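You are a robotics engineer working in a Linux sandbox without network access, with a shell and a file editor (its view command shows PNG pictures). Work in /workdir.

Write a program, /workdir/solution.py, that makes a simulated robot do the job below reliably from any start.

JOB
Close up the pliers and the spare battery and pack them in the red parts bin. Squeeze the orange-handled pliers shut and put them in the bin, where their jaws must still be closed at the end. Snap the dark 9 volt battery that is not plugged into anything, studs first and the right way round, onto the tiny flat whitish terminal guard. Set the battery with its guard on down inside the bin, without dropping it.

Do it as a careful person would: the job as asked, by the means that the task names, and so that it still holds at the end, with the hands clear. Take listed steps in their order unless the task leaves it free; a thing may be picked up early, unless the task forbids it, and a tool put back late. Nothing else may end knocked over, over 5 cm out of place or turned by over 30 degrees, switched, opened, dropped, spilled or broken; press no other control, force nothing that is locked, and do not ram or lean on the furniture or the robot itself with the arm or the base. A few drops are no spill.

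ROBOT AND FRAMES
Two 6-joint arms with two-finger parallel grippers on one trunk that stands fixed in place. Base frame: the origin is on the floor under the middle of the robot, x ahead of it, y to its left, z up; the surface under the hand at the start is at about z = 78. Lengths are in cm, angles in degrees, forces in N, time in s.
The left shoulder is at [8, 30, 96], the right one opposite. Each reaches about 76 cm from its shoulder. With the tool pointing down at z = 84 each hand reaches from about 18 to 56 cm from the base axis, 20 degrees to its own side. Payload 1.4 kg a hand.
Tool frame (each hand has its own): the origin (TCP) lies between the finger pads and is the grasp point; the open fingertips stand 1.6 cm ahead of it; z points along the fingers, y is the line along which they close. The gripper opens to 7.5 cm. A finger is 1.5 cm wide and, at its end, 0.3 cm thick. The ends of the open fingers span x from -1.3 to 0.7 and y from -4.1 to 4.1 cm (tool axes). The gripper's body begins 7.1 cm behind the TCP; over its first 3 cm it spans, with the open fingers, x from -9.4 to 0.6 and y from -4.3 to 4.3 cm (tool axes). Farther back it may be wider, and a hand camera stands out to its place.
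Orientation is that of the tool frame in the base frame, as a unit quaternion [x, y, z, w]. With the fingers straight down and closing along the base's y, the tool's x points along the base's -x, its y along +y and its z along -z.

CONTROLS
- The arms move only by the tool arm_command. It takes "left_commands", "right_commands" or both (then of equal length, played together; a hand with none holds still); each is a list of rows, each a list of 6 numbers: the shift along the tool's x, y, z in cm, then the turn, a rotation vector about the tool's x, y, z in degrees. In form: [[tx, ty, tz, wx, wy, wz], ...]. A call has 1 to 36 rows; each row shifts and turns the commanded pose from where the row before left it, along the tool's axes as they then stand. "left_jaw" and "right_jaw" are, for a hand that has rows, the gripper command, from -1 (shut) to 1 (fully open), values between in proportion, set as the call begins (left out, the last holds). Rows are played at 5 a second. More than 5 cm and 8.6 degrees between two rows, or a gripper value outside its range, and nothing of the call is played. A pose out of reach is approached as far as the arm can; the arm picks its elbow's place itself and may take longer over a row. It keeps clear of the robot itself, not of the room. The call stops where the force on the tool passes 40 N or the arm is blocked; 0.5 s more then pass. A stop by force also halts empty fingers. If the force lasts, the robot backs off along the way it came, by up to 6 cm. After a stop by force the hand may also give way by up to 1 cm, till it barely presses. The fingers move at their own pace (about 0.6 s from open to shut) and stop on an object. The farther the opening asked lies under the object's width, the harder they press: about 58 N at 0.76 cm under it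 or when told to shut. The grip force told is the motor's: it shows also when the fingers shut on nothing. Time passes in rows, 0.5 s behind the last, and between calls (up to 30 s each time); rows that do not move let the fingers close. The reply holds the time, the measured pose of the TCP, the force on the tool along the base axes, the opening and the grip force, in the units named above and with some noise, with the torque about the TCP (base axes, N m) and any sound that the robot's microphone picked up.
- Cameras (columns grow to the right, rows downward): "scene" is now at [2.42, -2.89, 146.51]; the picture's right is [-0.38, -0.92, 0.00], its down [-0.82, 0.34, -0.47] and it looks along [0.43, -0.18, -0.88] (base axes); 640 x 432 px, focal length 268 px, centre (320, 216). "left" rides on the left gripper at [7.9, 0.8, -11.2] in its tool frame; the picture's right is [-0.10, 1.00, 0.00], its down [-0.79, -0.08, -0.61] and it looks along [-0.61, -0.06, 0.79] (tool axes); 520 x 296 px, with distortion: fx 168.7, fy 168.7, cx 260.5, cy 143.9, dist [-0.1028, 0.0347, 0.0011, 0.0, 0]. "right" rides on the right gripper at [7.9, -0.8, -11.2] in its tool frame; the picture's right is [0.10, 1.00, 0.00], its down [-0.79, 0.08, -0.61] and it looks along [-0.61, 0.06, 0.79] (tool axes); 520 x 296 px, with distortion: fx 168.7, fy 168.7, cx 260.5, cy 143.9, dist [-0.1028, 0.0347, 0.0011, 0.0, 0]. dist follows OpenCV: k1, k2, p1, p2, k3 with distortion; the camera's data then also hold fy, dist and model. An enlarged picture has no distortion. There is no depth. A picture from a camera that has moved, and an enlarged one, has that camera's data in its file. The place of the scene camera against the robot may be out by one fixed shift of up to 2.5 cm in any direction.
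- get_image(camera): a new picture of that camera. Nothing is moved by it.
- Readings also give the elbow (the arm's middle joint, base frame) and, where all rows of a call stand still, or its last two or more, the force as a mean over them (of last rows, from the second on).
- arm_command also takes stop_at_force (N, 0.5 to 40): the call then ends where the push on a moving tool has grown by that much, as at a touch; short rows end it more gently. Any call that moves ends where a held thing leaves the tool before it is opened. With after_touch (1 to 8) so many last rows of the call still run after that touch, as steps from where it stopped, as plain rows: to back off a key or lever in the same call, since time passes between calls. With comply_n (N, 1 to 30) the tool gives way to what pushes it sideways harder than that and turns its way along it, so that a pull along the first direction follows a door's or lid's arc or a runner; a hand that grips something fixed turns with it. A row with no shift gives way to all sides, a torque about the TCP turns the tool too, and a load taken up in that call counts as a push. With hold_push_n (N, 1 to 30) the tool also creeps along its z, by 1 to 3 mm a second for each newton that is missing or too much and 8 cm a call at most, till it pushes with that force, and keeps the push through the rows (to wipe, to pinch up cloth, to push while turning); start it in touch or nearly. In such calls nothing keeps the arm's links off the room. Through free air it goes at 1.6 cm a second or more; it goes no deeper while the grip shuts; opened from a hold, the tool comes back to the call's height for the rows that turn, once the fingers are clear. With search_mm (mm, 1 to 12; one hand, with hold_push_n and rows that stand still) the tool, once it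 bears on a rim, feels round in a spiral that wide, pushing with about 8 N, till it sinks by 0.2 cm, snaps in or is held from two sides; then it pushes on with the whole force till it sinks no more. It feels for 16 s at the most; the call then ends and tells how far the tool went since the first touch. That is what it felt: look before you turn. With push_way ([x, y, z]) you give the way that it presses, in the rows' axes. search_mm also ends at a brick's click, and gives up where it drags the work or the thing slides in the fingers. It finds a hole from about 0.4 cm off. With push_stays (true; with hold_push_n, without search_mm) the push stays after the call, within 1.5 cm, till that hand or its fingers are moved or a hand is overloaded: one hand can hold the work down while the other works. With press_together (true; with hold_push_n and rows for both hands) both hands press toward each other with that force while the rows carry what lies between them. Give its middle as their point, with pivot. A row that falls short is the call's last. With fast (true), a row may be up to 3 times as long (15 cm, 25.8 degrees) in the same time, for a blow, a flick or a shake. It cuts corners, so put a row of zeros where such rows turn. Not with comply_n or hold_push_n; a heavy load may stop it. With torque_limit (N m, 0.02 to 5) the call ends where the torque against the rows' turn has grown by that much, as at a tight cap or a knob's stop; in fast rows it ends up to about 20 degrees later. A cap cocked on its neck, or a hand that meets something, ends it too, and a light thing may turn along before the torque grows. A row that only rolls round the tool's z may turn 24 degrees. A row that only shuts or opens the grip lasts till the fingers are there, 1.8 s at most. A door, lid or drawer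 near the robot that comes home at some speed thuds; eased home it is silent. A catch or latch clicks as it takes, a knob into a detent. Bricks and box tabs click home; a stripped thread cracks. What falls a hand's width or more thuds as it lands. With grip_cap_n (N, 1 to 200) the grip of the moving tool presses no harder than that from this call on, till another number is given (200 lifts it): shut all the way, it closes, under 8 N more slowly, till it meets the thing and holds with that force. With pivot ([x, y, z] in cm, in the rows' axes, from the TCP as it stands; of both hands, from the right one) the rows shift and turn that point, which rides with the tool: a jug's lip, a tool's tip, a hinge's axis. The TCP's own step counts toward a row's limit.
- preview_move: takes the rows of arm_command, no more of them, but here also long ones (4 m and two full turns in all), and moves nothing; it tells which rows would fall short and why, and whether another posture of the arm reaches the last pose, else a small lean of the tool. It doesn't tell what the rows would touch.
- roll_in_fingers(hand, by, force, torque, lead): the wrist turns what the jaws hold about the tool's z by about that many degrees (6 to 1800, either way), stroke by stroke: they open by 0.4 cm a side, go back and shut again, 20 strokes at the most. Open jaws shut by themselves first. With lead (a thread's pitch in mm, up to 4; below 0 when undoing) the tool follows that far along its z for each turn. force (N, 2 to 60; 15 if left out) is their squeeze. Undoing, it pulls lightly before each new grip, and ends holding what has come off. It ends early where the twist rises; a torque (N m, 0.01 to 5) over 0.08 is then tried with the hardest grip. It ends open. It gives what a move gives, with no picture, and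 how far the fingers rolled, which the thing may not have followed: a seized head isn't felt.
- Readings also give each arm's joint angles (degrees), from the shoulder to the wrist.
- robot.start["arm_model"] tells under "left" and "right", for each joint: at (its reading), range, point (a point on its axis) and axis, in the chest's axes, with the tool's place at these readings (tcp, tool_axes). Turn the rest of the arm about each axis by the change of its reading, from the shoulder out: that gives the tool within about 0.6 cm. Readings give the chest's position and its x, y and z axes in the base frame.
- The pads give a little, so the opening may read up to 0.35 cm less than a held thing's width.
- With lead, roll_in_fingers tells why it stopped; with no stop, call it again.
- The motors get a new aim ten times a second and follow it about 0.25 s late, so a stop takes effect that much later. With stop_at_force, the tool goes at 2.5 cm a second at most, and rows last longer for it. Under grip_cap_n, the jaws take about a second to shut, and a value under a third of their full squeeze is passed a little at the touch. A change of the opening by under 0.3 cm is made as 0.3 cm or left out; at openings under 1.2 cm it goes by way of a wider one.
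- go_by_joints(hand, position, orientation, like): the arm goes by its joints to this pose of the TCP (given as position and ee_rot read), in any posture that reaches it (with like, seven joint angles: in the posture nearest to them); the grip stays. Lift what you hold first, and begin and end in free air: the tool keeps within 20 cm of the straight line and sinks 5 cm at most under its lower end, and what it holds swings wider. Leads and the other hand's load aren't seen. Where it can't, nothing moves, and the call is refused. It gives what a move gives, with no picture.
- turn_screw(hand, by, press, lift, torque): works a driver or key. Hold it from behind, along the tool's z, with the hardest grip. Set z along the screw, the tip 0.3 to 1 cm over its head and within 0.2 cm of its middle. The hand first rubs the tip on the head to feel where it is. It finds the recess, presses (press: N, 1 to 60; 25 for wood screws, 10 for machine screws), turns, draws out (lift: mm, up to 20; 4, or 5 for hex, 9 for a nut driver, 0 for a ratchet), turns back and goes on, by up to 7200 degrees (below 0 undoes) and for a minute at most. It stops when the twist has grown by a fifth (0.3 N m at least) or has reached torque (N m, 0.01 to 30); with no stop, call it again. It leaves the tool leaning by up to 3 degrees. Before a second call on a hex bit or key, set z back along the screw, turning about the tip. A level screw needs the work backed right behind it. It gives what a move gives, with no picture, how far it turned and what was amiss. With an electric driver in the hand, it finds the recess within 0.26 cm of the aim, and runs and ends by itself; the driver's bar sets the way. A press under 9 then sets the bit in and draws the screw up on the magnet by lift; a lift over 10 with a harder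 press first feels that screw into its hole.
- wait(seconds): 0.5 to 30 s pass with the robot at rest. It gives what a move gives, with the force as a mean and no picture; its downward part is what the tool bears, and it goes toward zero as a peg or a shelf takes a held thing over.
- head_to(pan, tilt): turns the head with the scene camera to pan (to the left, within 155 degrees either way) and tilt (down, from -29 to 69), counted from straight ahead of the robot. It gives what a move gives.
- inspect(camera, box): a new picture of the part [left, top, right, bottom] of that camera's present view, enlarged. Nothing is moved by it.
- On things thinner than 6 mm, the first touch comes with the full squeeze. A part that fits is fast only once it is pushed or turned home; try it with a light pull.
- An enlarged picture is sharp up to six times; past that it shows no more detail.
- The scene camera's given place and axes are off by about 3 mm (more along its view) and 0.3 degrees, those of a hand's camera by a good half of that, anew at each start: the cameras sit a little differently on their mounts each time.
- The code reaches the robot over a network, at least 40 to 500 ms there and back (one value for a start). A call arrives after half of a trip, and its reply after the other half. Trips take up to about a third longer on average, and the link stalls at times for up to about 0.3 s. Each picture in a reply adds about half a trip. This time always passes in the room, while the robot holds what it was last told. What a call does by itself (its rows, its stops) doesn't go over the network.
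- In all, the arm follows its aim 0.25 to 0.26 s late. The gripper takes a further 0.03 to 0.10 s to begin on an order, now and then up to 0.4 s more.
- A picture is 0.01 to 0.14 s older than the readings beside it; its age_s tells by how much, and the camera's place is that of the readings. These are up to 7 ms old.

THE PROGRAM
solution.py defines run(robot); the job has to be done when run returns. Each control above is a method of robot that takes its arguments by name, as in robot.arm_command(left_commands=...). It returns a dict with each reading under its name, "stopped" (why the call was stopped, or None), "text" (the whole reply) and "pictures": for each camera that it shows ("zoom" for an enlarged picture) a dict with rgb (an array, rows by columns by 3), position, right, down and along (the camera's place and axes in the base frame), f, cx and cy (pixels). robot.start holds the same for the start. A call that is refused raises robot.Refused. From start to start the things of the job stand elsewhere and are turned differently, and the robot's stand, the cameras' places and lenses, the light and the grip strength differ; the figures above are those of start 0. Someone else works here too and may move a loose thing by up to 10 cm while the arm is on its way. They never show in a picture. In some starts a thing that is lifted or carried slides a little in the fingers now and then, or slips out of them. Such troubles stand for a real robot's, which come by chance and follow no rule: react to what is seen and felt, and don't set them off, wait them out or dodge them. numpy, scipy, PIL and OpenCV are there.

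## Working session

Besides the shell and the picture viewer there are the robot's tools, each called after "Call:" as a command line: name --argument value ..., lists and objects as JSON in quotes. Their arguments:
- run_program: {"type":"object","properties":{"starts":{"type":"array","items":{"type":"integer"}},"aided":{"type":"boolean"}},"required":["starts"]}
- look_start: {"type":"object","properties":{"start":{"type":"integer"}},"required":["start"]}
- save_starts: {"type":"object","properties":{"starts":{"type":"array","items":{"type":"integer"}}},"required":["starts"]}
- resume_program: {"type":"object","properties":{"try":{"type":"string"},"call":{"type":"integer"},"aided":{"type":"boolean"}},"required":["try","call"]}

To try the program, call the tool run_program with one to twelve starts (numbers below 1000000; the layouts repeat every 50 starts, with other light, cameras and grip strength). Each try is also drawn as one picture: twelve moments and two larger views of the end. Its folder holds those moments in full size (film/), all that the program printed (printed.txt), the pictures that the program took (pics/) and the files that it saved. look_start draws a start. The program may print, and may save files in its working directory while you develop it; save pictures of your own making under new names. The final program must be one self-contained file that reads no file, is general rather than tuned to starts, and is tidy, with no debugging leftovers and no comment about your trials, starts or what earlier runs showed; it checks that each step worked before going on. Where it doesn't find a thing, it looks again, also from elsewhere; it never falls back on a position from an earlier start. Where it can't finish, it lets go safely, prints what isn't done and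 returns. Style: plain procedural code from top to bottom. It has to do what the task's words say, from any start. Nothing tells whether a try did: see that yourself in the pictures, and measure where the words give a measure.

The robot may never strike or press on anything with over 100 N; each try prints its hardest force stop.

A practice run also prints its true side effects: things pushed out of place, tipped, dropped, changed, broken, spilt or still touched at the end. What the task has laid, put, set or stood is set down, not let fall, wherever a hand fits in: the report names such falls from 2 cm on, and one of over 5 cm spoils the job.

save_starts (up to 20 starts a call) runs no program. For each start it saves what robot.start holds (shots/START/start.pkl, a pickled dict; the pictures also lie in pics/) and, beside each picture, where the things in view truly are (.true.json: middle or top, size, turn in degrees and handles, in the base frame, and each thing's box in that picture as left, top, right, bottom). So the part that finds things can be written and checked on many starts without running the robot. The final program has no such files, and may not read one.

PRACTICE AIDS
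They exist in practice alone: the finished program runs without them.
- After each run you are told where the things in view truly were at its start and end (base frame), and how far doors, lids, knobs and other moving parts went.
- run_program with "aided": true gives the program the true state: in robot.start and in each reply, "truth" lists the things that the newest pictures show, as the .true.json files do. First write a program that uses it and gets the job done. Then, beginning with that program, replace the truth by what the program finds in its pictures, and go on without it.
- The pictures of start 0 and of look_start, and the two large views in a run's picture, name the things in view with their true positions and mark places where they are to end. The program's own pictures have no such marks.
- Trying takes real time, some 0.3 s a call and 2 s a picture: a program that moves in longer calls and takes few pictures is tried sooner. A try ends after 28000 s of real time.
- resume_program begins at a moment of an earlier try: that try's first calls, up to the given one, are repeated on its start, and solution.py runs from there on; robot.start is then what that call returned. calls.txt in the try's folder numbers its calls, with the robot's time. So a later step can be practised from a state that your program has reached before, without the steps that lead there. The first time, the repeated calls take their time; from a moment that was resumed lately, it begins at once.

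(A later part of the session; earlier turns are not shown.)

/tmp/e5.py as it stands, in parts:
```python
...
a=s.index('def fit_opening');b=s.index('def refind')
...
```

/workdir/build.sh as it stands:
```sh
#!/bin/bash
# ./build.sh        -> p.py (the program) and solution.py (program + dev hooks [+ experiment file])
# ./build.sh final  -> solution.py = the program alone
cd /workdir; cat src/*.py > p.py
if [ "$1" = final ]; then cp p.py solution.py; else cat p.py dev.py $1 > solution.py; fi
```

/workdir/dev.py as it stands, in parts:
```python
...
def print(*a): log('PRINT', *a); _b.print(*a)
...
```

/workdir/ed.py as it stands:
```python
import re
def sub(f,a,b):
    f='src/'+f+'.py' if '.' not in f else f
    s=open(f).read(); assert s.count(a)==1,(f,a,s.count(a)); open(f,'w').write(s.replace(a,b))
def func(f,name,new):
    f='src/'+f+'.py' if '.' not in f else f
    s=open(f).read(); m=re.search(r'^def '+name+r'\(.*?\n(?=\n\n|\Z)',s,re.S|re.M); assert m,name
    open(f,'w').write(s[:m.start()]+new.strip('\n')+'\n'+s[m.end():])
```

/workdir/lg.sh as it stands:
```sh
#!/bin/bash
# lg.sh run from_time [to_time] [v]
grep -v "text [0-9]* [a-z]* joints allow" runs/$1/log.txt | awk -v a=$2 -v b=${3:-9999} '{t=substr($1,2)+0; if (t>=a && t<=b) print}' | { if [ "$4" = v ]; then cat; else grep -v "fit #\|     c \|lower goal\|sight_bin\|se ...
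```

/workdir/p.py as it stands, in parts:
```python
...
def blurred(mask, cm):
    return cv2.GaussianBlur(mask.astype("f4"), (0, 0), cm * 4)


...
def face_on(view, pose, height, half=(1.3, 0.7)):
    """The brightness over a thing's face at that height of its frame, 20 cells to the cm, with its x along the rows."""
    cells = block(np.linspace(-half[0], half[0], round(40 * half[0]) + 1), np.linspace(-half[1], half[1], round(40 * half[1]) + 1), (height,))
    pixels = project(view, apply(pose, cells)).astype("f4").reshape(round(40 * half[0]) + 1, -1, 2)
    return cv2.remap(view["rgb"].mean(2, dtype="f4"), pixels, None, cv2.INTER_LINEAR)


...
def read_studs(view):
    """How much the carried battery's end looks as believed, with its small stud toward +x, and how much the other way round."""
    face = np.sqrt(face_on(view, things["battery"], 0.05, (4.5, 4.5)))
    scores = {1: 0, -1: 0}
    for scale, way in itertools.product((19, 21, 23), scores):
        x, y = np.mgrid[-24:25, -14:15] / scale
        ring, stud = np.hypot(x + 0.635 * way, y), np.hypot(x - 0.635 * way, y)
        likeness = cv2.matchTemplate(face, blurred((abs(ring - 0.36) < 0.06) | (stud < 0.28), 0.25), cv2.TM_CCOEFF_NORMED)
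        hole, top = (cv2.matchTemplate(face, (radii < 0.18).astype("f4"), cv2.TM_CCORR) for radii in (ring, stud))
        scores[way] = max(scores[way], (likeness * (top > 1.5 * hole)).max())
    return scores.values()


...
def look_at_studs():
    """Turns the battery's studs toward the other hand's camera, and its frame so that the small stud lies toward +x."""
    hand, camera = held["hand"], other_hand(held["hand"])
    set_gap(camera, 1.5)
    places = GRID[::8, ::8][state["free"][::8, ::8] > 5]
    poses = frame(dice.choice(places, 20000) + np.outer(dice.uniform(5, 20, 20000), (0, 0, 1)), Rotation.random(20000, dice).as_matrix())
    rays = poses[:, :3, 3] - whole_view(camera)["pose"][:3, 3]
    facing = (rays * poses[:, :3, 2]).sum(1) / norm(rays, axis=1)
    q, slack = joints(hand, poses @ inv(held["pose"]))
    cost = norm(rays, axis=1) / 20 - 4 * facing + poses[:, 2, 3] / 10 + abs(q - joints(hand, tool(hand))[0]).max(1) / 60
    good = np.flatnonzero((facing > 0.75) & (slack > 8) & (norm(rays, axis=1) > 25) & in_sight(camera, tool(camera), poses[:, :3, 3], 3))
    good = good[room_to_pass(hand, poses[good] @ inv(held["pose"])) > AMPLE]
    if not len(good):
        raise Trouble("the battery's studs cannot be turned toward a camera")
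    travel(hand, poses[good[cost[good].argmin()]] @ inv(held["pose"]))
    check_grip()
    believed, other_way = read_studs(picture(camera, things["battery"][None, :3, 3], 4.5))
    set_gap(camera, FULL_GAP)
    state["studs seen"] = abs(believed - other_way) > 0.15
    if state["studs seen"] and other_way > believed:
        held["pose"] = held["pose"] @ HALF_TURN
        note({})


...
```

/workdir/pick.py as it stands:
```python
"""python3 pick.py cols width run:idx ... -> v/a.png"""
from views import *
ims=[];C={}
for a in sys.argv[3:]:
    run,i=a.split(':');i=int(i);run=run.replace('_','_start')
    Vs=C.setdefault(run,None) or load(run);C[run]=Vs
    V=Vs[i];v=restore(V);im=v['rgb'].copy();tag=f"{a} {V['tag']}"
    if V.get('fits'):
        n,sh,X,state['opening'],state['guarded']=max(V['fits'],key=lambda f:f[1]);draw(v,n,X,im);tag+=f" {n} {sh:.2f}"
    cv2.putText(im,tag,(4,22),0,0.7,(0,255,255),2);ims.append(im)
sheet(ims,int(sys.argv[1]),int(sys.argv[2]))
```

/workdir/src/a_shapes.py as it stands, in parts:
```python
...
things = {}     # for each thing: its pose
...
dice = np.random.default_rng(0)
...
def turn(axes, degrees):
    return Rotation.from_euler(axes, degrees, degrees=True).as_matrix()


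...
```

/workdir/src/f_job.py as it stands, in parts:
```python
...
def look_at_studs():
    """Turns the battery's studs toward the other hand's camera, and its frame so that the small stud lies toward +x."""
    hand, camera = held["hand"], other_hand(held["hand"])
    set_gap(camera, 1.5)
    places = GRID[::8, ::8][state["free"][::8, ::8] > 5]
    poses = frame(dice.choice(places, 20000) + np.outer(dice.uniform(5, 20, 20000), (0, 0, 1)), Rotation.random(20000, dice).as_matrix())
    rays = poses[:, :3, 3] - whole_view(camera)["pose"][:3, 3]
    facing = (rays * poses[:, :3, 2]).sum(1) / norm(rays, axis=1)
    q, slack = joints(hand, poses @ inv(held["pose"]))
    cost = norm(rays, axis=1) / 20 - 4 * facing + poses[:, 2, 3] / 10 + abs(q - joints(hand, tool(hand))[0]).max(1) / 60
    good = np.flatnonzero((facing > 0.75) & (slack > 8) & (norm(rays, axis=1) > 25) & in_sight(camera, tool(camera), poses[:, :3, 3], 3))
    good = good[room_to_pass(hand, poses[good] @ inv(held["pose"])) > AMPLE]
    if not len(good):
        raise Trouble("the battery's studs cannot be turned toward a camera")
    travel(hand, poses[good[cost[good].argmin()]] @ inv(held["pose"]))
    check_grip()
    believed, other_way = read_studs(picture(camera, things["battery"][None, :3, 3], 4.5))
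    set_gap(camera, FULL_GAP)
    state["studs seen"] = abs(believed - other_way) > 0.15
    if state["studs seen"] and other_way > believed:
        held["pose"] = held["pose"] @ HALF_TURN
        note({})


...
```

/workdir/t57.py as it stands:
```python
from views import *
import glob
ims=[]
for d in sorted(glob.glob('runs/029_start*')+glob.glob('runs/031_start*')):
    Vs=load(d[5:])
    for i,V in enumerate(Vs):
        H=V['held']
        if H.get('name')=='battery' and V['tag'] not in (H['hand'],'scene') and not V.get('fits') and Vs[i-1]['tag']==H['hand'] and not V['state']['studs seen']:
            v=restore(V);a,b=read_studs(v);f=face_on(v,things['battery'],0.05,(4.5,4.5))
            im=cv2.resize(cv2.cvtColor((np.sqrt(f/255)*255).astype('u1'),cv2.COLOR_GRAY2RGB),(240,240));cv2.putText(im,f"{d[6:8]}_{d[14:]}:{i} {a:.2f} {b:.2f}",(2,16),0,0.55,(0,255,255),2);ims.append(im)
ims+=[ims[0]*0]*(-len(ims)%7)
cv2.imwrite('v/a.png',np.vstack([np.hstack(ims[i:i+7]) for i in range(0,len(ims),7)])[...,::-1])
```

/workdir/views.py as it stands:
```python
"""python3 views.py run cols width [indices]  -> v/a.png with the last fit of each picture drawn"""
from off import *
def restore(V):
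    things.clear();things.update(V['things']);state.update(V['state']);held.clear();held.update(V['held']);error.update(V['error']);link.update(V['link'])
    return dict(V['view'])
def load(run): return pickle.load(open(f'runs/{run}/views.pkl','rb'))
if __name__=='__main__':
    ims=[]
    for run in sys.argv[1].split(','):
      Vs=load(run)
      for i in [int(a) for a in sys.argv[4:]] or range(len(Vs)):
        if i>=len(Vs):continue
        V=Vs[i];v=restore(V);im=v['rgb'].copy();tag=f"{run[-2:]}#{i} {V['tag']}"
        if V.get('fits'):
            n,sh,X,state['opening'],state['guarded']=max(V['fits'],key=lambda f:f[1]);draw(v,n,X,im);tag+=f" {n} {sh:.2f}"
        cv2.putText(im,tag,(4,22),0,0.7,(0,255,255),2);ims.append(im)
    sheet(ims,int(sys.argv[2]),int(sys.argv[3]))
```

```bash
cd /workdir && cat > e1.py <<'EOF'
import sys; sys.path.insert(0,'/workdir')
from ed import *
sub('c_sight','''    face = np.sqrt(face_on(view, things["battery"], 0.05, (4.5, 4.5)))
    scores = {1: 0, -1: 0}
    for scale, way in itertools.product((19, 21, 23), scores):
        x, y = np.mgrid[-24:25, -14:15] / scale
''','''    face = np.sqrt(face_on(view, things["battery"], 0.05, (6, 6)))
    scores = {1: 0, -1: 0}
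    for scale, skew, way in itertools.product((19, 21, 23), range(-15, 16, 5), scores):
        x, y = np.tensordot(turn("z", skew)[:2, :2], np.mgrid[-24:25, -14:15], 1) / scale
''')
sub('f_job','things["battery"][None, :3, 3], 4.5))','things["battery"][None, :3, 3], 5.5))')
EOF
python3 e1.py && ./build.sh && sed -i 's/(4.5,4.5)/(6,6)/' t57.py && time python3 t57.py
```

```text
real	0m6.362s
user	0m4.091s
sys	0m1.456s
```

View /workdir/v/a.png

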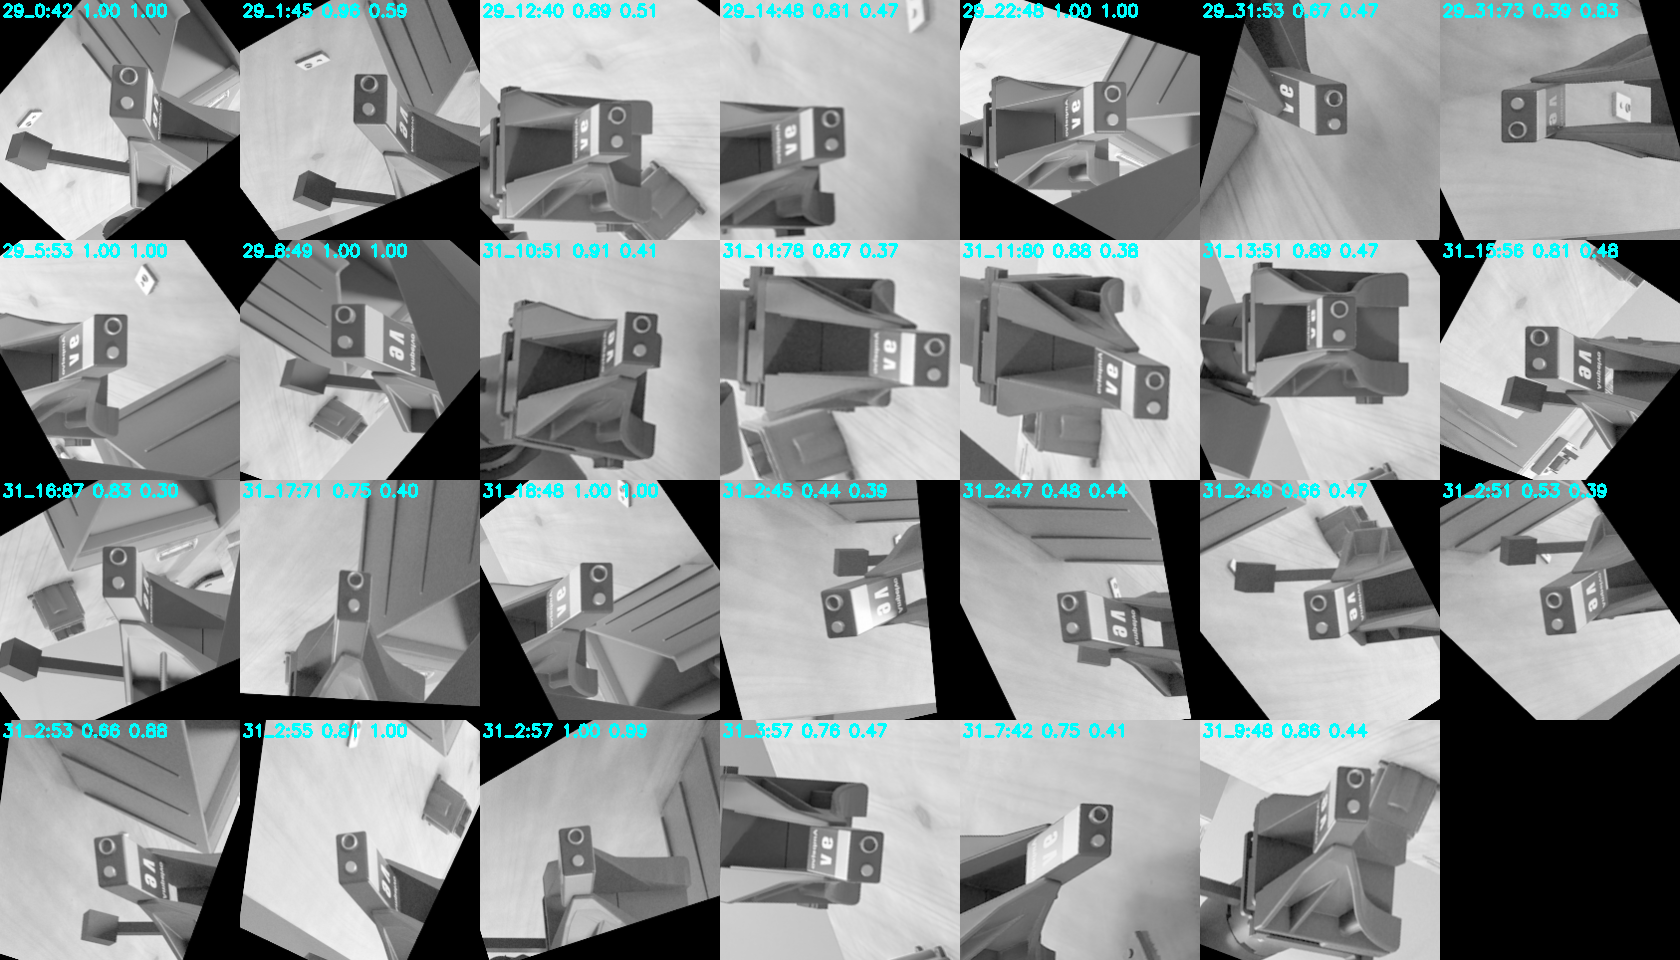

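```bash
cd /workdir && cat > t58.py <<'EOF'
from views import *
import glob
ims=[]
for d,i in [('031_start2',45),('031_start2',47),('031_start2',49),('031_start2',51),('031_start2',53),('029_start31',53),('031_start10',51),('031_start17',71)]:
    V=load(d)[i]
    v=restore(V);f=face_on(v,things['battery'],0.05,(3,3))
    im=cv2.resize(cv2.cvtColor((np.sqrt(f/255)*255).astype('u1'),cv2.COLOR_GRAY2RGB),(400,400),interpolation=cv2.INTER_NEAREST);ims.append(im)
cv2.imwrite('v/a.png',np.vstack([np.hstack(ims[i:i+4]) for i in range(0,len(ims),4)])[...,::-1])
EOF
python3 t58.py
```

```text
(no output)
```

View /workdir/v/a.png

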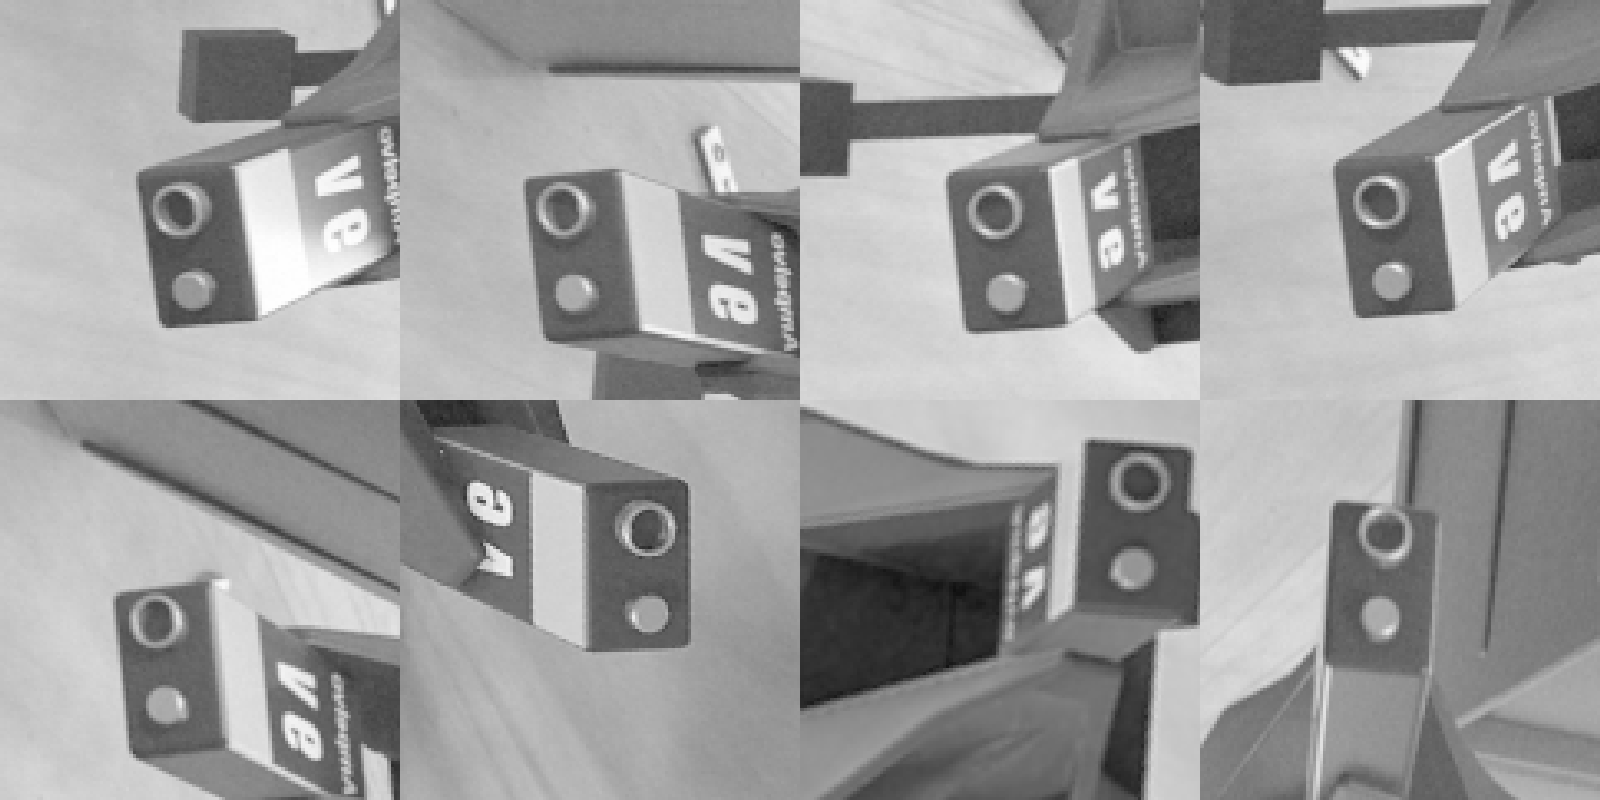

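```bash
cd /workdir && cat > e1.py <<'EOF'
import sys; sys.path.insert(0,'/workdir')
from ed import *
func('c_sight','read_studs','''def read_studs(view):
    """How much the carried battery's end looks as believed, with its small stud toward +x, and how much the other way round."""
    face = np.sqrt(face_on(view, things["battery"], 0.05, (6, 6)))
    scores = {1: 0, -1: 0}
    for scale, skew, way in itertools.product((19, 21, 23), range(-15, 16, 5), scores):
        x, y = np.tensordot(turn("z", skew)[:2, :2], np.mgrid[-27:28, -15:16], 1) / scale
        ring, stud = np.hypot(x + 0.635 * way, y), np.hypot(x - 0.635 * way, y)
        pattern, near = blurred((abs(ring - 0.36) < 0.06) | (stud < 0.28), 0.25), (np.minimum(ring, stud) < 0.52).astype("f4")
        likeness = cv2.matchTemplate(face, pattern, cv2.TM_CCOEFF_NORMED, mask=near)
        hole, top = (cv2.matchTemplate(face, (radii < 0.18).astype("f4"), cv2.TM_CCORR) / (radii < 0.18).sum() for radii in (ring, stud))
        scores[way] = likeness[(top > 1.4 * hole) & (hole > 1)].max(initial=scores[way])
    return scores.values()
''')
EOF
python3 e1.py && ./build.sh && time python3 t57.py; python3 -c "import cv2; print(cv2.__version__)"
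```

```text
4.12.0
real	0m13.668s
user	0m13.150s
sys	0m0.539s
```

View /workdir/v/a.png

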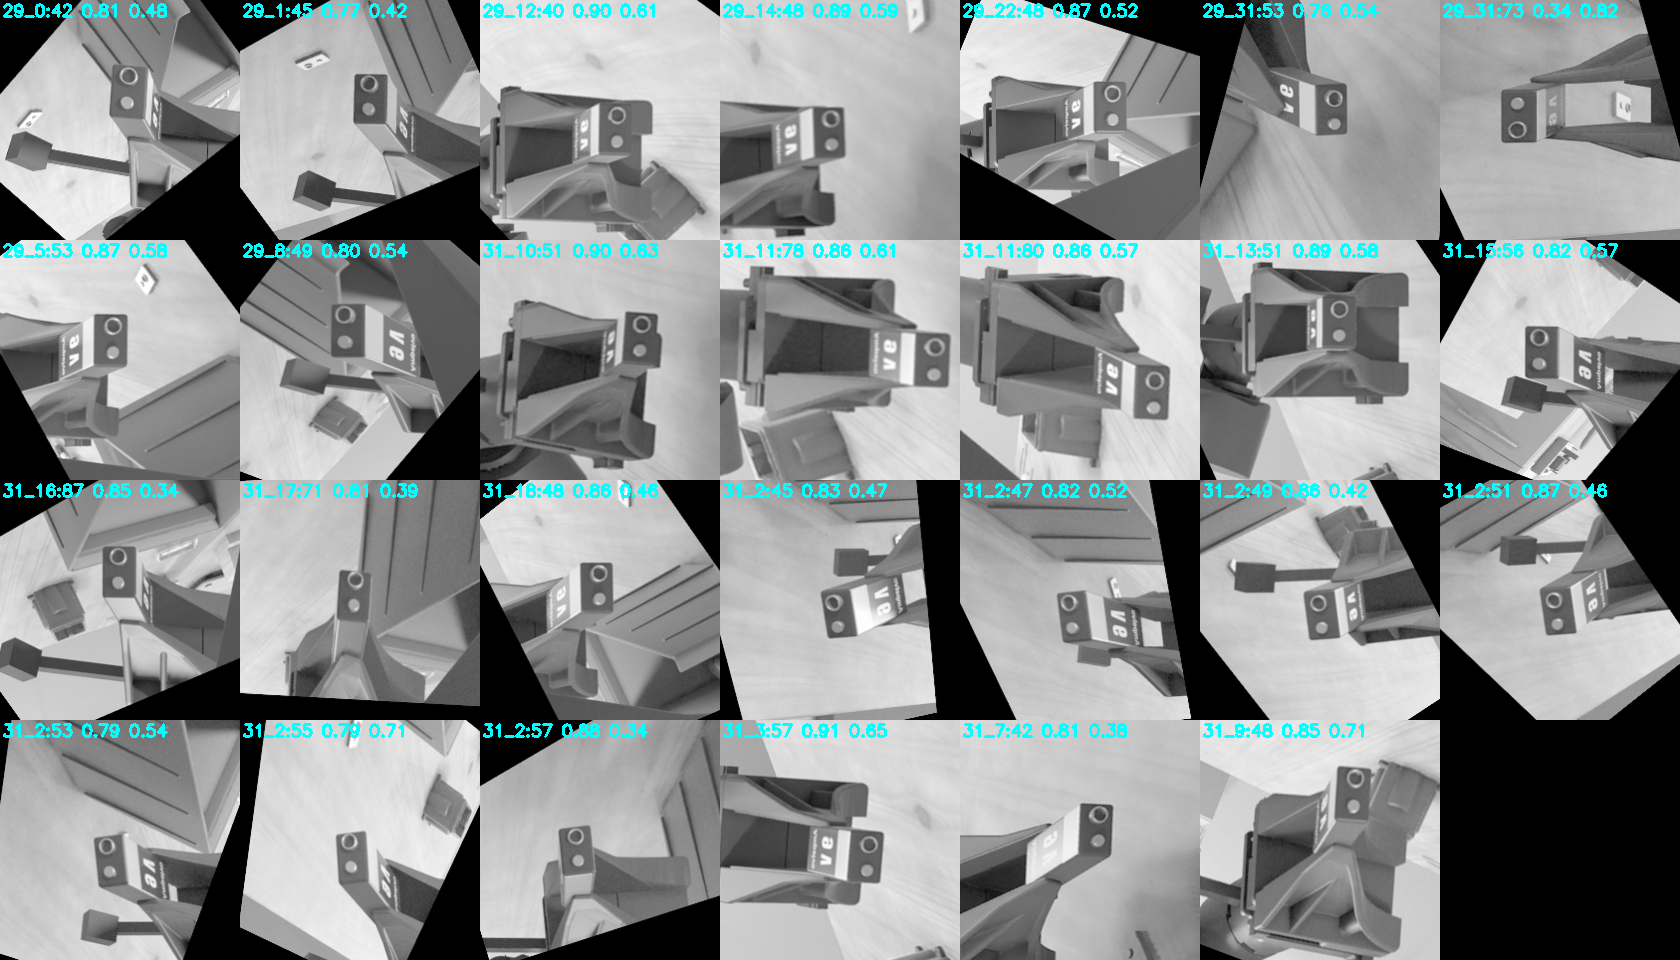

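```bash
cd /workdir && cat > e1.py <<'EOF'
import sys; sys.path.insert(0,'/workdir')
from ed import *
func('c_sight','read_studs','''def read_studs(view):
    """How much the carried battery's end looks as believed, with its small stud toward +x, and how much the other way round."""
    face = np.sqrt(face_on(view, things["battery"], 0.05, (6, 6)))
    face += dice.normal(0, 0.1, face.shape)     # blank parts must match nothing
    scores = {1: 0, -1: 0}
    for scale in (19, 21, 23):
        radii = norm(np.mgrid[-12:13, -12:13], axis=0) / scale
        ring, stud = (cv2.matchTemplate(face, blurred(pattern, 0.25), cv2.TM_CCOEFF_NORMED, mask=(radii < 0.52).astype("f4"))
                      for pattern in (abs(radii - 0.36) < 0.06, radii < 0.28))
        for way, aside in itertools.product(scores, range(-7, 8)):
            scores[way] = max(scores[way], np.minimum(stud, np.roll(ring, (way * round(1.27 * scale), aside), (0, 1))).max())
    return scores.values()
''')
EOF
python3 e1.py && ./build.sh && cat > t59.py <<'EOF'
from views import *
import glob,sys
out=[]
for d in sorted(sum([glob.glob(f'runs/{r}_start*') for r in sys.argv[1:]],[])):
    try: Vs=load(d[5:])
    except Exception: continue
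    for i,V in enumerate(Vs):
        H=V['held']
        if H.get('name')=='battery' and V['tag'] not in (H['hand'],'scene') and not V.get('fits') and Vs[i-1]['tag']==H['hand'] and not V['state']['studs seen']:
            v=restore(V);a,b=read_studs(v);out.append(f"{d[6:8]}_{d[14:]}:{i} {a:.2f} {b:.2f}")
print(' | '.join(out))
EOF
time python3 t59.py 029 031
```

```text
29_0:42 0.77 0.33 | 29_1:45 0.77 0.36 | 29_12:40 0.84 0.40 | 29_14:48 0.89 0.34 | 29_22:48 0.83 0.43 | 29_31:53 0.74 0.34 | 29_31:73 0.33 0.81 | 29_5:53 0.88 0.42 | 29_8:49 0.77 0.50 | 31_10:51 0.93 0.36 | 31_11:78 0.84 0.39 | 31_11:80 0.85 0.39 | 31_13:51 0.89 0.43 | 31_15:56 0.80 0.36 | 31_16:87 0.81 0.35 | 31_17:71 0.74 0.33 | 31_18:48 0.83 0.36 | 31_2:45 0.79 0.41 | 31_2:47 0.80 0.33 | 31_2:49 0.83 0.35 | 31_2:51 0.85 0.36 | 31_2:53 0.78 0.34 | 31_2:55 0.73 0.39 | 31_2:57 0.83 0.30 | 31_3:57 0.88 0.40 | 31_7:42 0.78 0.32 | 31_9:48 0.82 0.37
real	0m3.059s
user	0m2.685s
sys	0m0.507s
```

```bash
cd /workdir && sed -i 's/abs(believed - other_way) > 0.15/abs(believed - other_way) > 0.2/' src/f_job.py && ./build.sh && echo "--- 2" && ./lg.sh 031_start2 800 860 v | grep -v "     c " | tail -40; echo "--- 11" && ./lg.sh 031_start11 120 160 v | tail -40
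```

```text
--- 2
[801] c [32.85 9.17 84.4 ] r [-0.18 -0.18 0.26] F [-0.2, -0.7, 1.9] gap 2.52 strain [-0.38 0.16 -0.93] 
[802] c [32.64 9.34 84. ] r [ 0.13 -0.04 -0.09] F [1.1, -0.8, 0.6] gap 2.52 strain [-0.3 0.03 -0.83] 
[802] c [32.67 9.25 83.7 ] r [ 0.15 0.07 -0.1 ] F [-0.9, 1.2, 1.7] gap 2.52 strain [-0.26 -0. -0.83] 
[803] c [32.68 9.22 83.53] r [ 0.16 0.07 -0.2 ] F [-0.3, 0.2, 2.7] gap 2.52 strain [-0.23 -0.01 -0.96] 
[804] c [32.72 9.22 83.51] r [ 0.15 0.07 -0.1 ] F [0.4, 0.1, 4.8] gap 2.52 strain [-0.23 -0.03 -1.23] 
[805] c [32.76 9.21 83.51] r [ 0.13 -0.04 -0.09] F [0.0, -0.8, 6.5] gap 2.52 strain [-0.26 -0.03 -1.52] 
[806] c [32.8 9.17 83.49] r [-0.11 0.03 0.14] F [0.9, -0.5, 7.8] gap 2.52 strain [-0.34 0. -1.79] 
[807] c [32.8 9.12 83.54] r [-0.24 -0.07 -0. ] F [2.0, -2.3, 4.3] gap 2.52 strain [-0.42 0.09 -1.25] 
[807] lower -> left height 0.49 off [ 0.08 -0.09 0.54] [-0.24 -0.07 -0. ] F [2.0, -2.3, 4.3]
[809] set_gap -> left 4.1: 4.11 force 0.0
[813] fit #218 left battery 1.00 moved [-0.15 0.14 0.51] [-1.39 0.03 -0.51]
[813] look -> left battery [33.15 8.77 78.4 ] y-120.5 t0.0 err [0.96 0.25 0.12] [-1.26 0.92 2.89] TRUE [31.6, 8.9, 80.7] y-120.0 t0
[813] choose -> battery right width 1.7 grip z [-0.17 0. -0.98] goal [53.49 -9.7 78.92] y173.8 t6.7 final True
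[813] route -> left to [36.96 38.25 99.12] q [ 25. -1. 105. 63. -33. 66.] least 3.98 top 99 call 699
[830] set_gap -> right 3.3: 3.29 force 0.0
[830] route -> right to [33.03 8.56 87.07] q [57. 56. 48. 69. 3. -2.] least 2.41 top 100 call 704
[838] fit #219 right bin 0.30 moved [-1.27 -0.94 0.96] [-1.48 -1.15 -4.09]
[838] fit #219 right bin 0.30 moved [ 0. 0. -0.] [-0. -0. 0.]
[838] PRINT Trouble: the bin has been moved.
[838] route -> right to [ 37.48 -39.42 99.79] q [-25. -1. 105. 63. 33. -66.] least 3.18 top 100 call 710
[848] find -> bin [56.56 -2.47 78. ] y-0.0 t0.0 share 0.89 open 0 head -0.58 TRUE [55.0, -2.0, 84.2] y0.0 t0
[848] find -> pliers None share 0.77 open 0 head -0.58 TRUE [58.3, -2.9, 79.3] y-86.0 t0 pivot [57.3, -7.3, 79.3] open -0.0
[848] find -> battery [33.4 8.55 78.4 ] y-120.6 t0.0 share 1.00 open 0 head -0.58 TRUE [31.6, 8.9, 80.7] y-120.0 t0
[848] fit #226 left bin 0.99 moved [ 1.23 -1.67 -1.41] [1.58 0.04 0.1 ]
[848] fit #226 left bin 0.98 moved [ 0. 0. -0.] [ 0. -0. 0.]
[848] sight_bin -> left True err [1.07 0.42 0.39] [-2.85 0.92 2.78]
[848] fit #227 right bin 1.00 moved [ 0.03 0.33 -0.02] [-0.1 0.2 -0.11]
[848] fit #227 right bin 1.00 moved [-0. 0. -0.] [ 0. -0. 0.]
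[848] sight_bin -> right True err [ 1.44 -1.4 0.68] [ 1.9 -3.97 0.84]
[848] route -> right to [ 52.16 -14.03 97.62] q [ 16. 34. 65. 59. 25. -41.] least 5.57 top 100 call 722
[858] fit #228 right bin 0.92 moved [ 0.1 -0.29 0.13] [-1.13 -0.67 0.25]
[858] fit #228 right bin 0.92 moved [ 0. -0. -0.] [-0.01 -0.03 -0.01]
[858] sight_bin -> right True err [ 1.01 -0.95 0.39] [ 3.04 -3.29 0.55]
[858] look_out -> right [ 51.6 -13.68 97.31] shown 349
[858] fit #230 right pliers 0.72 moved [-0.21 -0.37 0.36] [ 0.01 -0.01 -0.39]
[858] fit #230 right pliers 0.71 moved [-0.03 -0.07 0.05] [ 0.01 -0. 0.01]
[858] fit #230 right pliers 0.68 moved [ 0.1 0.45 -0.22] [-0.01 0.02 0.6 ]
[858] fit #230 right pliers 0.52 moved [-0.15 0.13 -0. ] [-0. 0. 1.7]
[858] find -> pliers [58.87 -7.84 78.4 ] y-87.2 t0.0 share 0.71 open 0 head -0.58 TRUE [58.3, -2.9, 79.3] y-86.0 t0 pivot [57.3, -7.3, 79.3] open -0.0
[858] route -> right to [ 37.01 -38.95 99.39] q [-25. -1. 105. 63. 33. -66.] least 5.23 top 100 call 728
--- 11
[121] fit #24 right bin 0.94 moved [-0.5 -0.12 -0.2 ] [-0.17 0.48 0.08]
[121] fit #24 right bin 0.94 moved [ 0. 0. -0.] [ 0. -0. 0.]
[121] sight_bin -> right True err [ 0.18 -2.98 -1.95] [-1.72 3.72 -1.13]
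[125] fit #25 right bin 0.95 moved [-0.31 -0.04 0.13] [0.15 0.57 0.02]
[125] fit #25 right bin 0.95 moved [ 0. 0. -0.] [ 0. -0.01 0. ]
[125] sight_bin -> right True err [ 0.23 -2.88 -2.15] [-1.86 3.15 -1.17]
[129] fit #26 right bin 0.92 moved [0.13 0.08 0.09] [ 0.19 0.06 -0.07]
[129] fit #26 right bin 0.92 moved [ 0. 0. -0.] [0. 0. 0.]
[129] sight_bin -> right True err [ 0.08 -2.88 -2.23] [-2.05 3.09 -1.1 ]
[134] fit #27 right bin 0.90 moved [-0.01 -0.11 0. ] [-0.07 0.06 -0.04]
[134] fit #27 right bin 0.90 moved [-0. 0. -0.] [0. 0. 0.]
[134] sight_bin -> right True err [ 0.07 -2.81 -2.25] [-1.98 3.03 -1.06]
[138] fit #28 right bin 0.96 moved [-0.1 0.05 -0.12] [ 0.05 0.33 -0.08]
[138] fit #28 right bin 0.96 moved [-0. 0. -0.] [ 0. 0. -0.]
[138] sight_bin -> right True err [ 0.02 -2.85 -2.18] [-2.03 2.69 -0.99]
[142] fit #29 right bin 0.94 moved [ 0.04 0. -0.11] [ 0.05 -0. -0.11]
[142] fit #29 right bin 0.94 moved [ 0. 0. -0.] [ 0. -0. 0.]
[142] sight_bin -> right True err [-0. -2.85 -2.07] [-2.09 2.69 -0.87]
[147] fit #30 right bin 0.99 moved [0.38 0.04 0.22] [ 0.15 -0.47 -0.09]
[147] fit #30 right bin 0.99 moved [-0. -0. -0.] [-0. 0. 0.]
[147] sight_bin -> right True err [-0.22 -2.85 -2.23] [-2.25 3.16 -0.78]
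[151] fit #31 right bin 0.86 moved [0.55 0.07 0.07] [ 0.17 -0.31 0.07]
[151] fit #31 right bin 0.84 moved [ 0.01 0.01 -0. ] [0.01 0.01 0.03]
[151] sight_bin -> right True err [-0.71 -2.87 -2.25] [-2.43 3.46 -0.88]
[156] PRINT Trouble: the right hand was held up.
[156] route -> right to [ 35.29 -40.87 96.75] q [-25. -1. 105. 63. 33. -66.] least 3.75 top 109 call 123
```

```bash
cd /workdir && ./lg.sh 031_start11 60 230 | tail -30; ./lg.sh 031_start11 90 121 v | tail -12; python3 pick.py 3 560 031_2:219 031_2:220 031_11:24 031_11:28 031_11:30 031_11:31
```

```text
[72] look -> right pliers [ 40.53 -17.69 78. ] y-70.3 t0.0 err [ 0.16 -3.31 -0.42] [-2.48 2.91 0.69] TRUE [40.2, -10.8, 78.9] y-70.0 t0 pivot [40.5, -15.3, 78.9] open -0.0
[76] look -> right pliers [ 40.51 -17.83 78. ] y-70.4 t0.0 err [ 0.16 -3.31 -0.37] [-2.51 2.91 0.69] TRUE [40.2, -10.8, 78.9] y-70.0 t0 pivot [40.5, -15.3, 78.9] open -0.0
[85] lower -> right height 0.04 off [ 0.03 -0.04 0.04] [-0.1 0.18 -0.1 ] F [-0.2, 0.1, 1.8]
[93] check_grip -> slid 0.00 gap 6.48 in tool [ 3.58 0.1 -0.86] now [ 40.44 -17.97 81.81] y-70.8 t0.8 TRUE [40.2, -10.7, 82.5] y-66.0 t1 pivot [40.8, -15.1, 82.5] open -0.0
[93] choose -> pliers right width 6.48 grip z [-0.65 0. -0.76] goal [ 67.8 -13.69 78.82] y-92.9 t18.6 final True
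[93] route -> right to [ 67.54 -10.49 84.64] q [ 14. 74. 28. 42. 37. -66.] least 0.05 top 100 call 71
[102] check_grip -> slid 1.38 gap 6.48 in tool [ 3.01 -0.15 0.27] now [ 60.68 -12.2 93.52] y-74.3 t29.2 TRUE [60.4, -6.4, 94.2] y-74.0 t28 pivot [60.4, -10.7, 93.2] open -0.0
[102] choose -> pliers right width 6.48 grip z [-0.63 0.01 -0.77] goal [ 60.16 -13.91 78.99] y-87.8 t6.0 final True
[102] route -> right to [ 59.79 -11.68 85. ] q [ 16. 64. 40. 56. 36. -70.] least -0.28 top 105 call 76
[111] check_grip -> slid 0.12 gap 6.48 in tool [ 2.95 -0.1 0.24] now [ 63.74 -15.76 91.95] y-89.4 t22.4 TRUE [64.6, -10.6, 93.9] y-88.0 t21 pivot [63.6, -14.9, 92.9] open -0.0
[111] route -> right to [ 59.79 -11.68 85. ] q [ 16. 67. 30. 63. 35. -73.] least -0.29 top 107 call 83
[156] PRINT Trouble: the right hand was held up.
[156] route -> right to [ 35.29 -40.87 96.75] q [-25. -1. 105. 63. 33. -66.] least 3.75 top 109 call 123
[170] find -> bin [64.77 -9.06 78. ] y0.4 t0.0 share 0.90 open 0 head -0.79 TRUE [64.6, -7.0, 84.2] y0.0 t0
[170] find -> battery [63.41 18.03 78. ] y-89.9 t0.0 share 0.92 open 0 head -0.79 TRUE [63.0, 20.0, 80.3] y-90.0 t0
[170] find -> guard [60.47 10.49 78. ] y156.7 t0.0 share 1.00 open 0 head -0.79 TRUE [60.1, 12.5, 78.3] y157.0 t0
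[170] choose -> pliers right width 6.48 grip z [-0.63 0.02 -0.77] goal [ 66.85 -13.29 78.65] y-102.9 t16.2 final True
[170] route -> right to [ 66.74 -11.27 84.81] q [ 14. 66. 37. 36. 30. -56.] least -0.29 top 105 call 139
[187] check_grip -> slid 0.19 gap 6.48 in tool [ 2.98 -0.07 0.26] now [ 63.75 -20.5 91.46] y-94.1 t18.7 TRUE [64.7, -14.8, 92.9] y-93.0 t19 pivot [63.3, -19.0, 92.7] open -0.0
[187] route -> right to [ 66.74 -11.27 84.81] q [ 15. 64. 44. 29. 31. -55.] least -0.28 top 105 call 148
[111] fit #21 right bin 0.99 moved [-0. -0. 0.] [ 0.01 0.01 -0.01]
[111] sight_bin -> right True err [-0.49 -3.16 -2.15] [-2.01 4.43 -1.01]
[111] fit #22 right pliers 0.51 moved [-0.08 0.02 0.05] [-0.21 0.02 0.16]
[111] fit #22 right pliers 0.36 moved [-0.04 -0.07 -0.05] [ 1. -0.14 0.38]
[111] check_grip -> slid 0.12 gap 6.48 in tool [ 2.95 -0.1 0.24] now [ 63.74 -15.76 91.95] y-89.4 t22.4 TRUE [64.6, -10.6, 93.9] y-88.0 t21 pivot [63.6, -14.9, 92.9] open -0.0
[111] route -> right to [ 59.79 -11.68 85. ] q [ 16. 67. 30. 63. 35. -73.] least -0.29 top 107 call 83
[116] fit #23 right bin 0.95 moved [-0.44 -0.15 -0.09] [-0.11 0.23 0.05]
[116] fit #23 right bin 0.95 moved [0. 0. 0.] [-0. 0. -0.]
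[116] sight_bin -> right True err [-0.13 -3.05 -2.09] [-1.9 4.2 -1.05]
[121] fit #24 right bin 0.94 moved [-0.5 -0.12 -0.2 ] [-0.17 0.48 0.08]
[121] fit #24 right bin 0.94 moved [ 0. 0. -0.] [ 0. -0. 0.]
[121] sight_bin -> right True err [ 0.18 -2.98 -1.95] [-1.72 3.72 -1.13]
```

View /workdir/v/a.png

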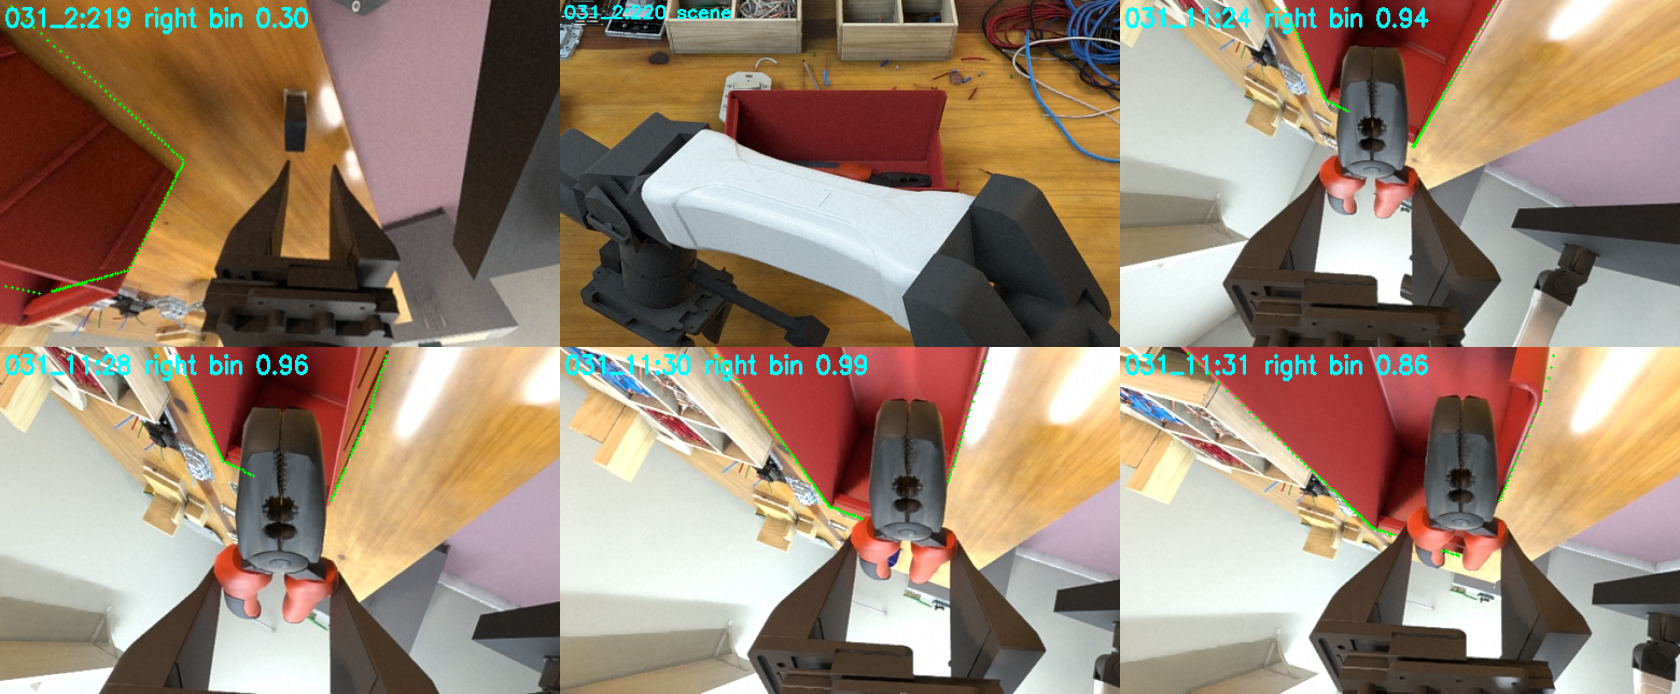

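```bash
cd /workdir && ./lg.sh 031_start11 745 790 v | grep -v "     c " | tail -22; echo; ./lg.sh 031_start17 360 400 v | grep -v "     c " | tail -22
```

```text
[748] fit #119 left battery 0.94 moved [-0.28 -0.29 -0.33] [-0.24 2.11 -0.04]
[748] look -> left battery [41.91 11.97 78.4 ] y-30.1 t0.0 err [-0.11 -1.74 0.07] [ 2.4 0.95 -1.33] TRUE [42.2, 14.4, 80.7] y-30.0 t0
[748] choose -> battery right width 2.6 grip z [ 0. 0.5 -0.87] goal [ 62.84 -15.72 79. ] y-88.1 t6.8 final True
[748] route -> left to [35.89 36.26 99.07] q [ 25. -1. 105. 63. -33. 66.] least 3.44 top 99 call 596
[763] set_gap -> right 4.2: 4.2 force 0.1
[763] route -> right to [41.65 11.53 86.94] q [ 51. 51. 58. 41. 0. -10.] least 2.28 top 98 call 602
[774] sight_bin -> right False err [-0.23 -1.65 -0.77] [2.21 4.31 0.28]
[774] fit #120 right battery 0.23 moved [ 0.23 0.42 -0.39] [ 0.25 0.19 -4.36]
[774] PRINT Trouble: the battery cannot be seen in the expected place.
[774] route -> right to [ 35.77 -39.65 98.23] q [-25. -1. 105. 63. 33. -66.] least 3.39 top 98 call 608
[785] find -> bin [65.67 -8.95 78. ] y-2.1 t0.0 share 0.90 open 0 head -0.79 TRUE [65.5, -6.9, 84.3] y-2.0 t0
[785] find -> pliers None share 0.00 open 0 head -0.79 TRUE [68.6, -7.7, 79.3] y-98.0 t0 pivot [66.8, -11.7, 79.3] open 0.0
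[785] find -> battery [42.67 12.46 78.4 ] y-30.1 t0.0 share 1.00 open 0 head -0.79 TRUE [42.2, 14.4, 80.7] y-30.0 t0
[785] fit #125 left bin 0.94 moved [0.65 0.33 0.08] [ 1.48 -2.57 7.74]
[785] fit #125 left bin 0.94 moved [ 0. -0. -0.] [ 0. -0. 0.]
[785] sight_bin -> left True err [ 0.14 -1.18 -0.01] [ 0.74 3.39 -1.94]
[785] fit #126 right bin 1.00 moved [ 0.09 -0.14 0.07] [-0.1 -0.41 3.56]
[785] fit #126 right bin 1.00 moved [-0. -0. 0.] [-0. 0. -0.]
[785] sight_bin -> right True err [-0.16 -1.56 -0.67] [2.3 4.72 0.31]
[785] route -> right to [ 63.59 -28.34 96.09] q [ -1. 46. 51. 45. 24. -34.] least 2.94 top 99 call 619

[361] set_gap -> left 4.1: 4.14 force 0.1
[365] fit #84 left battery 1.00 moved [0.27 0.52 0.61] [ 4.56 -0.44 -0.37]
[365] look -> left battery [33.04 9.37 78.4 ] y149.3 t0.0 err [1.04 1.34 0.29] [-2.35 -4.37 -2.82] TRUE [31.9, 7.2, 80.7] y149.0 t0
[365] choose -> battery right width 1.7 grip z [-0.17 0. -0.98] goal [ 53.03 -14.26 78.82] y179.9 t0.8 final True
[365] route -> left to [37.04 39.34 99.29] q [ 25. -1. 105. 63. -33. 66.] least 3.83 top 99 call 359
[377] set_gap -> right 3.3: 3.27 force 0.0
[377] route -> right to [32.82 9.5 87.07] q [ 56. 54. 50. 76. -11. 85.] least 2.41 top 99 call 365
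[385] sight_bin -> right False err [ 0.65 -0.86 0.32] [ 1.88 0.44 -1.7 ]
[385] fit #85 right battery 0.37 moved [-0.08 0.07 0.01] [ 0.06 -0.07 1.76]
[385] PRINT Trouble: the battery cannot be seen in the expected place.
[385] route -> right to [ 36.65 -38.86 99.32] q [-25. -1. 105. 63. 33. -66.] least 3.39 top 99 call 370
[394] find -> bin [56.22 -7.31 78. ] y0.0 t0.0 share 0.89 open 0 head -0.39 TRUE [55.0, -7.0, 84.2] y0.0 t0
[394] find -> pliers None share 0.85 open 0 head -0.39 TRUE [57.9, -7.3, 79.3] y-88.0 t0 pivot [56.8, -11.6, 79.3] open 0.0
[394] find -> battery [33.39 6.99 78.4 ] y-31.0 t0.0 share 0.98 open 0 head -0.39 TRUE [31.9, 7.2, 80.7] y149.0 t0
[394] fit #92 left bin 1.00 moved [-3.18 3.48 3.05] [-4.23 0.54 -3.46]
[394] fit #92 left bin 1.00 moved [ 0. 0. -0.] [ 0.01 -0. 0. ]
[394] sight_bin -> left True err [1.1 0.74 0.45] [ 1.85 -4.93 -3.14]
[394] fit #93 right bin 1.00 moved [-0.04 0.32 0.03] [-0.11 0.33 -0.16]
[394] fit #93 right bin 1.00 moved [-0. -0. 0.] [-0. 0. -0.]
[394] sight_bin -> right True err [ 0.66 -0.85 0.12] [ 1.99 0.11 -1.53]
[394] route -> right to [ 58.08 -20.27 92.87] q [12. 47. 51. 57. -0. -4.] least 2.95 top 99 call 383
```

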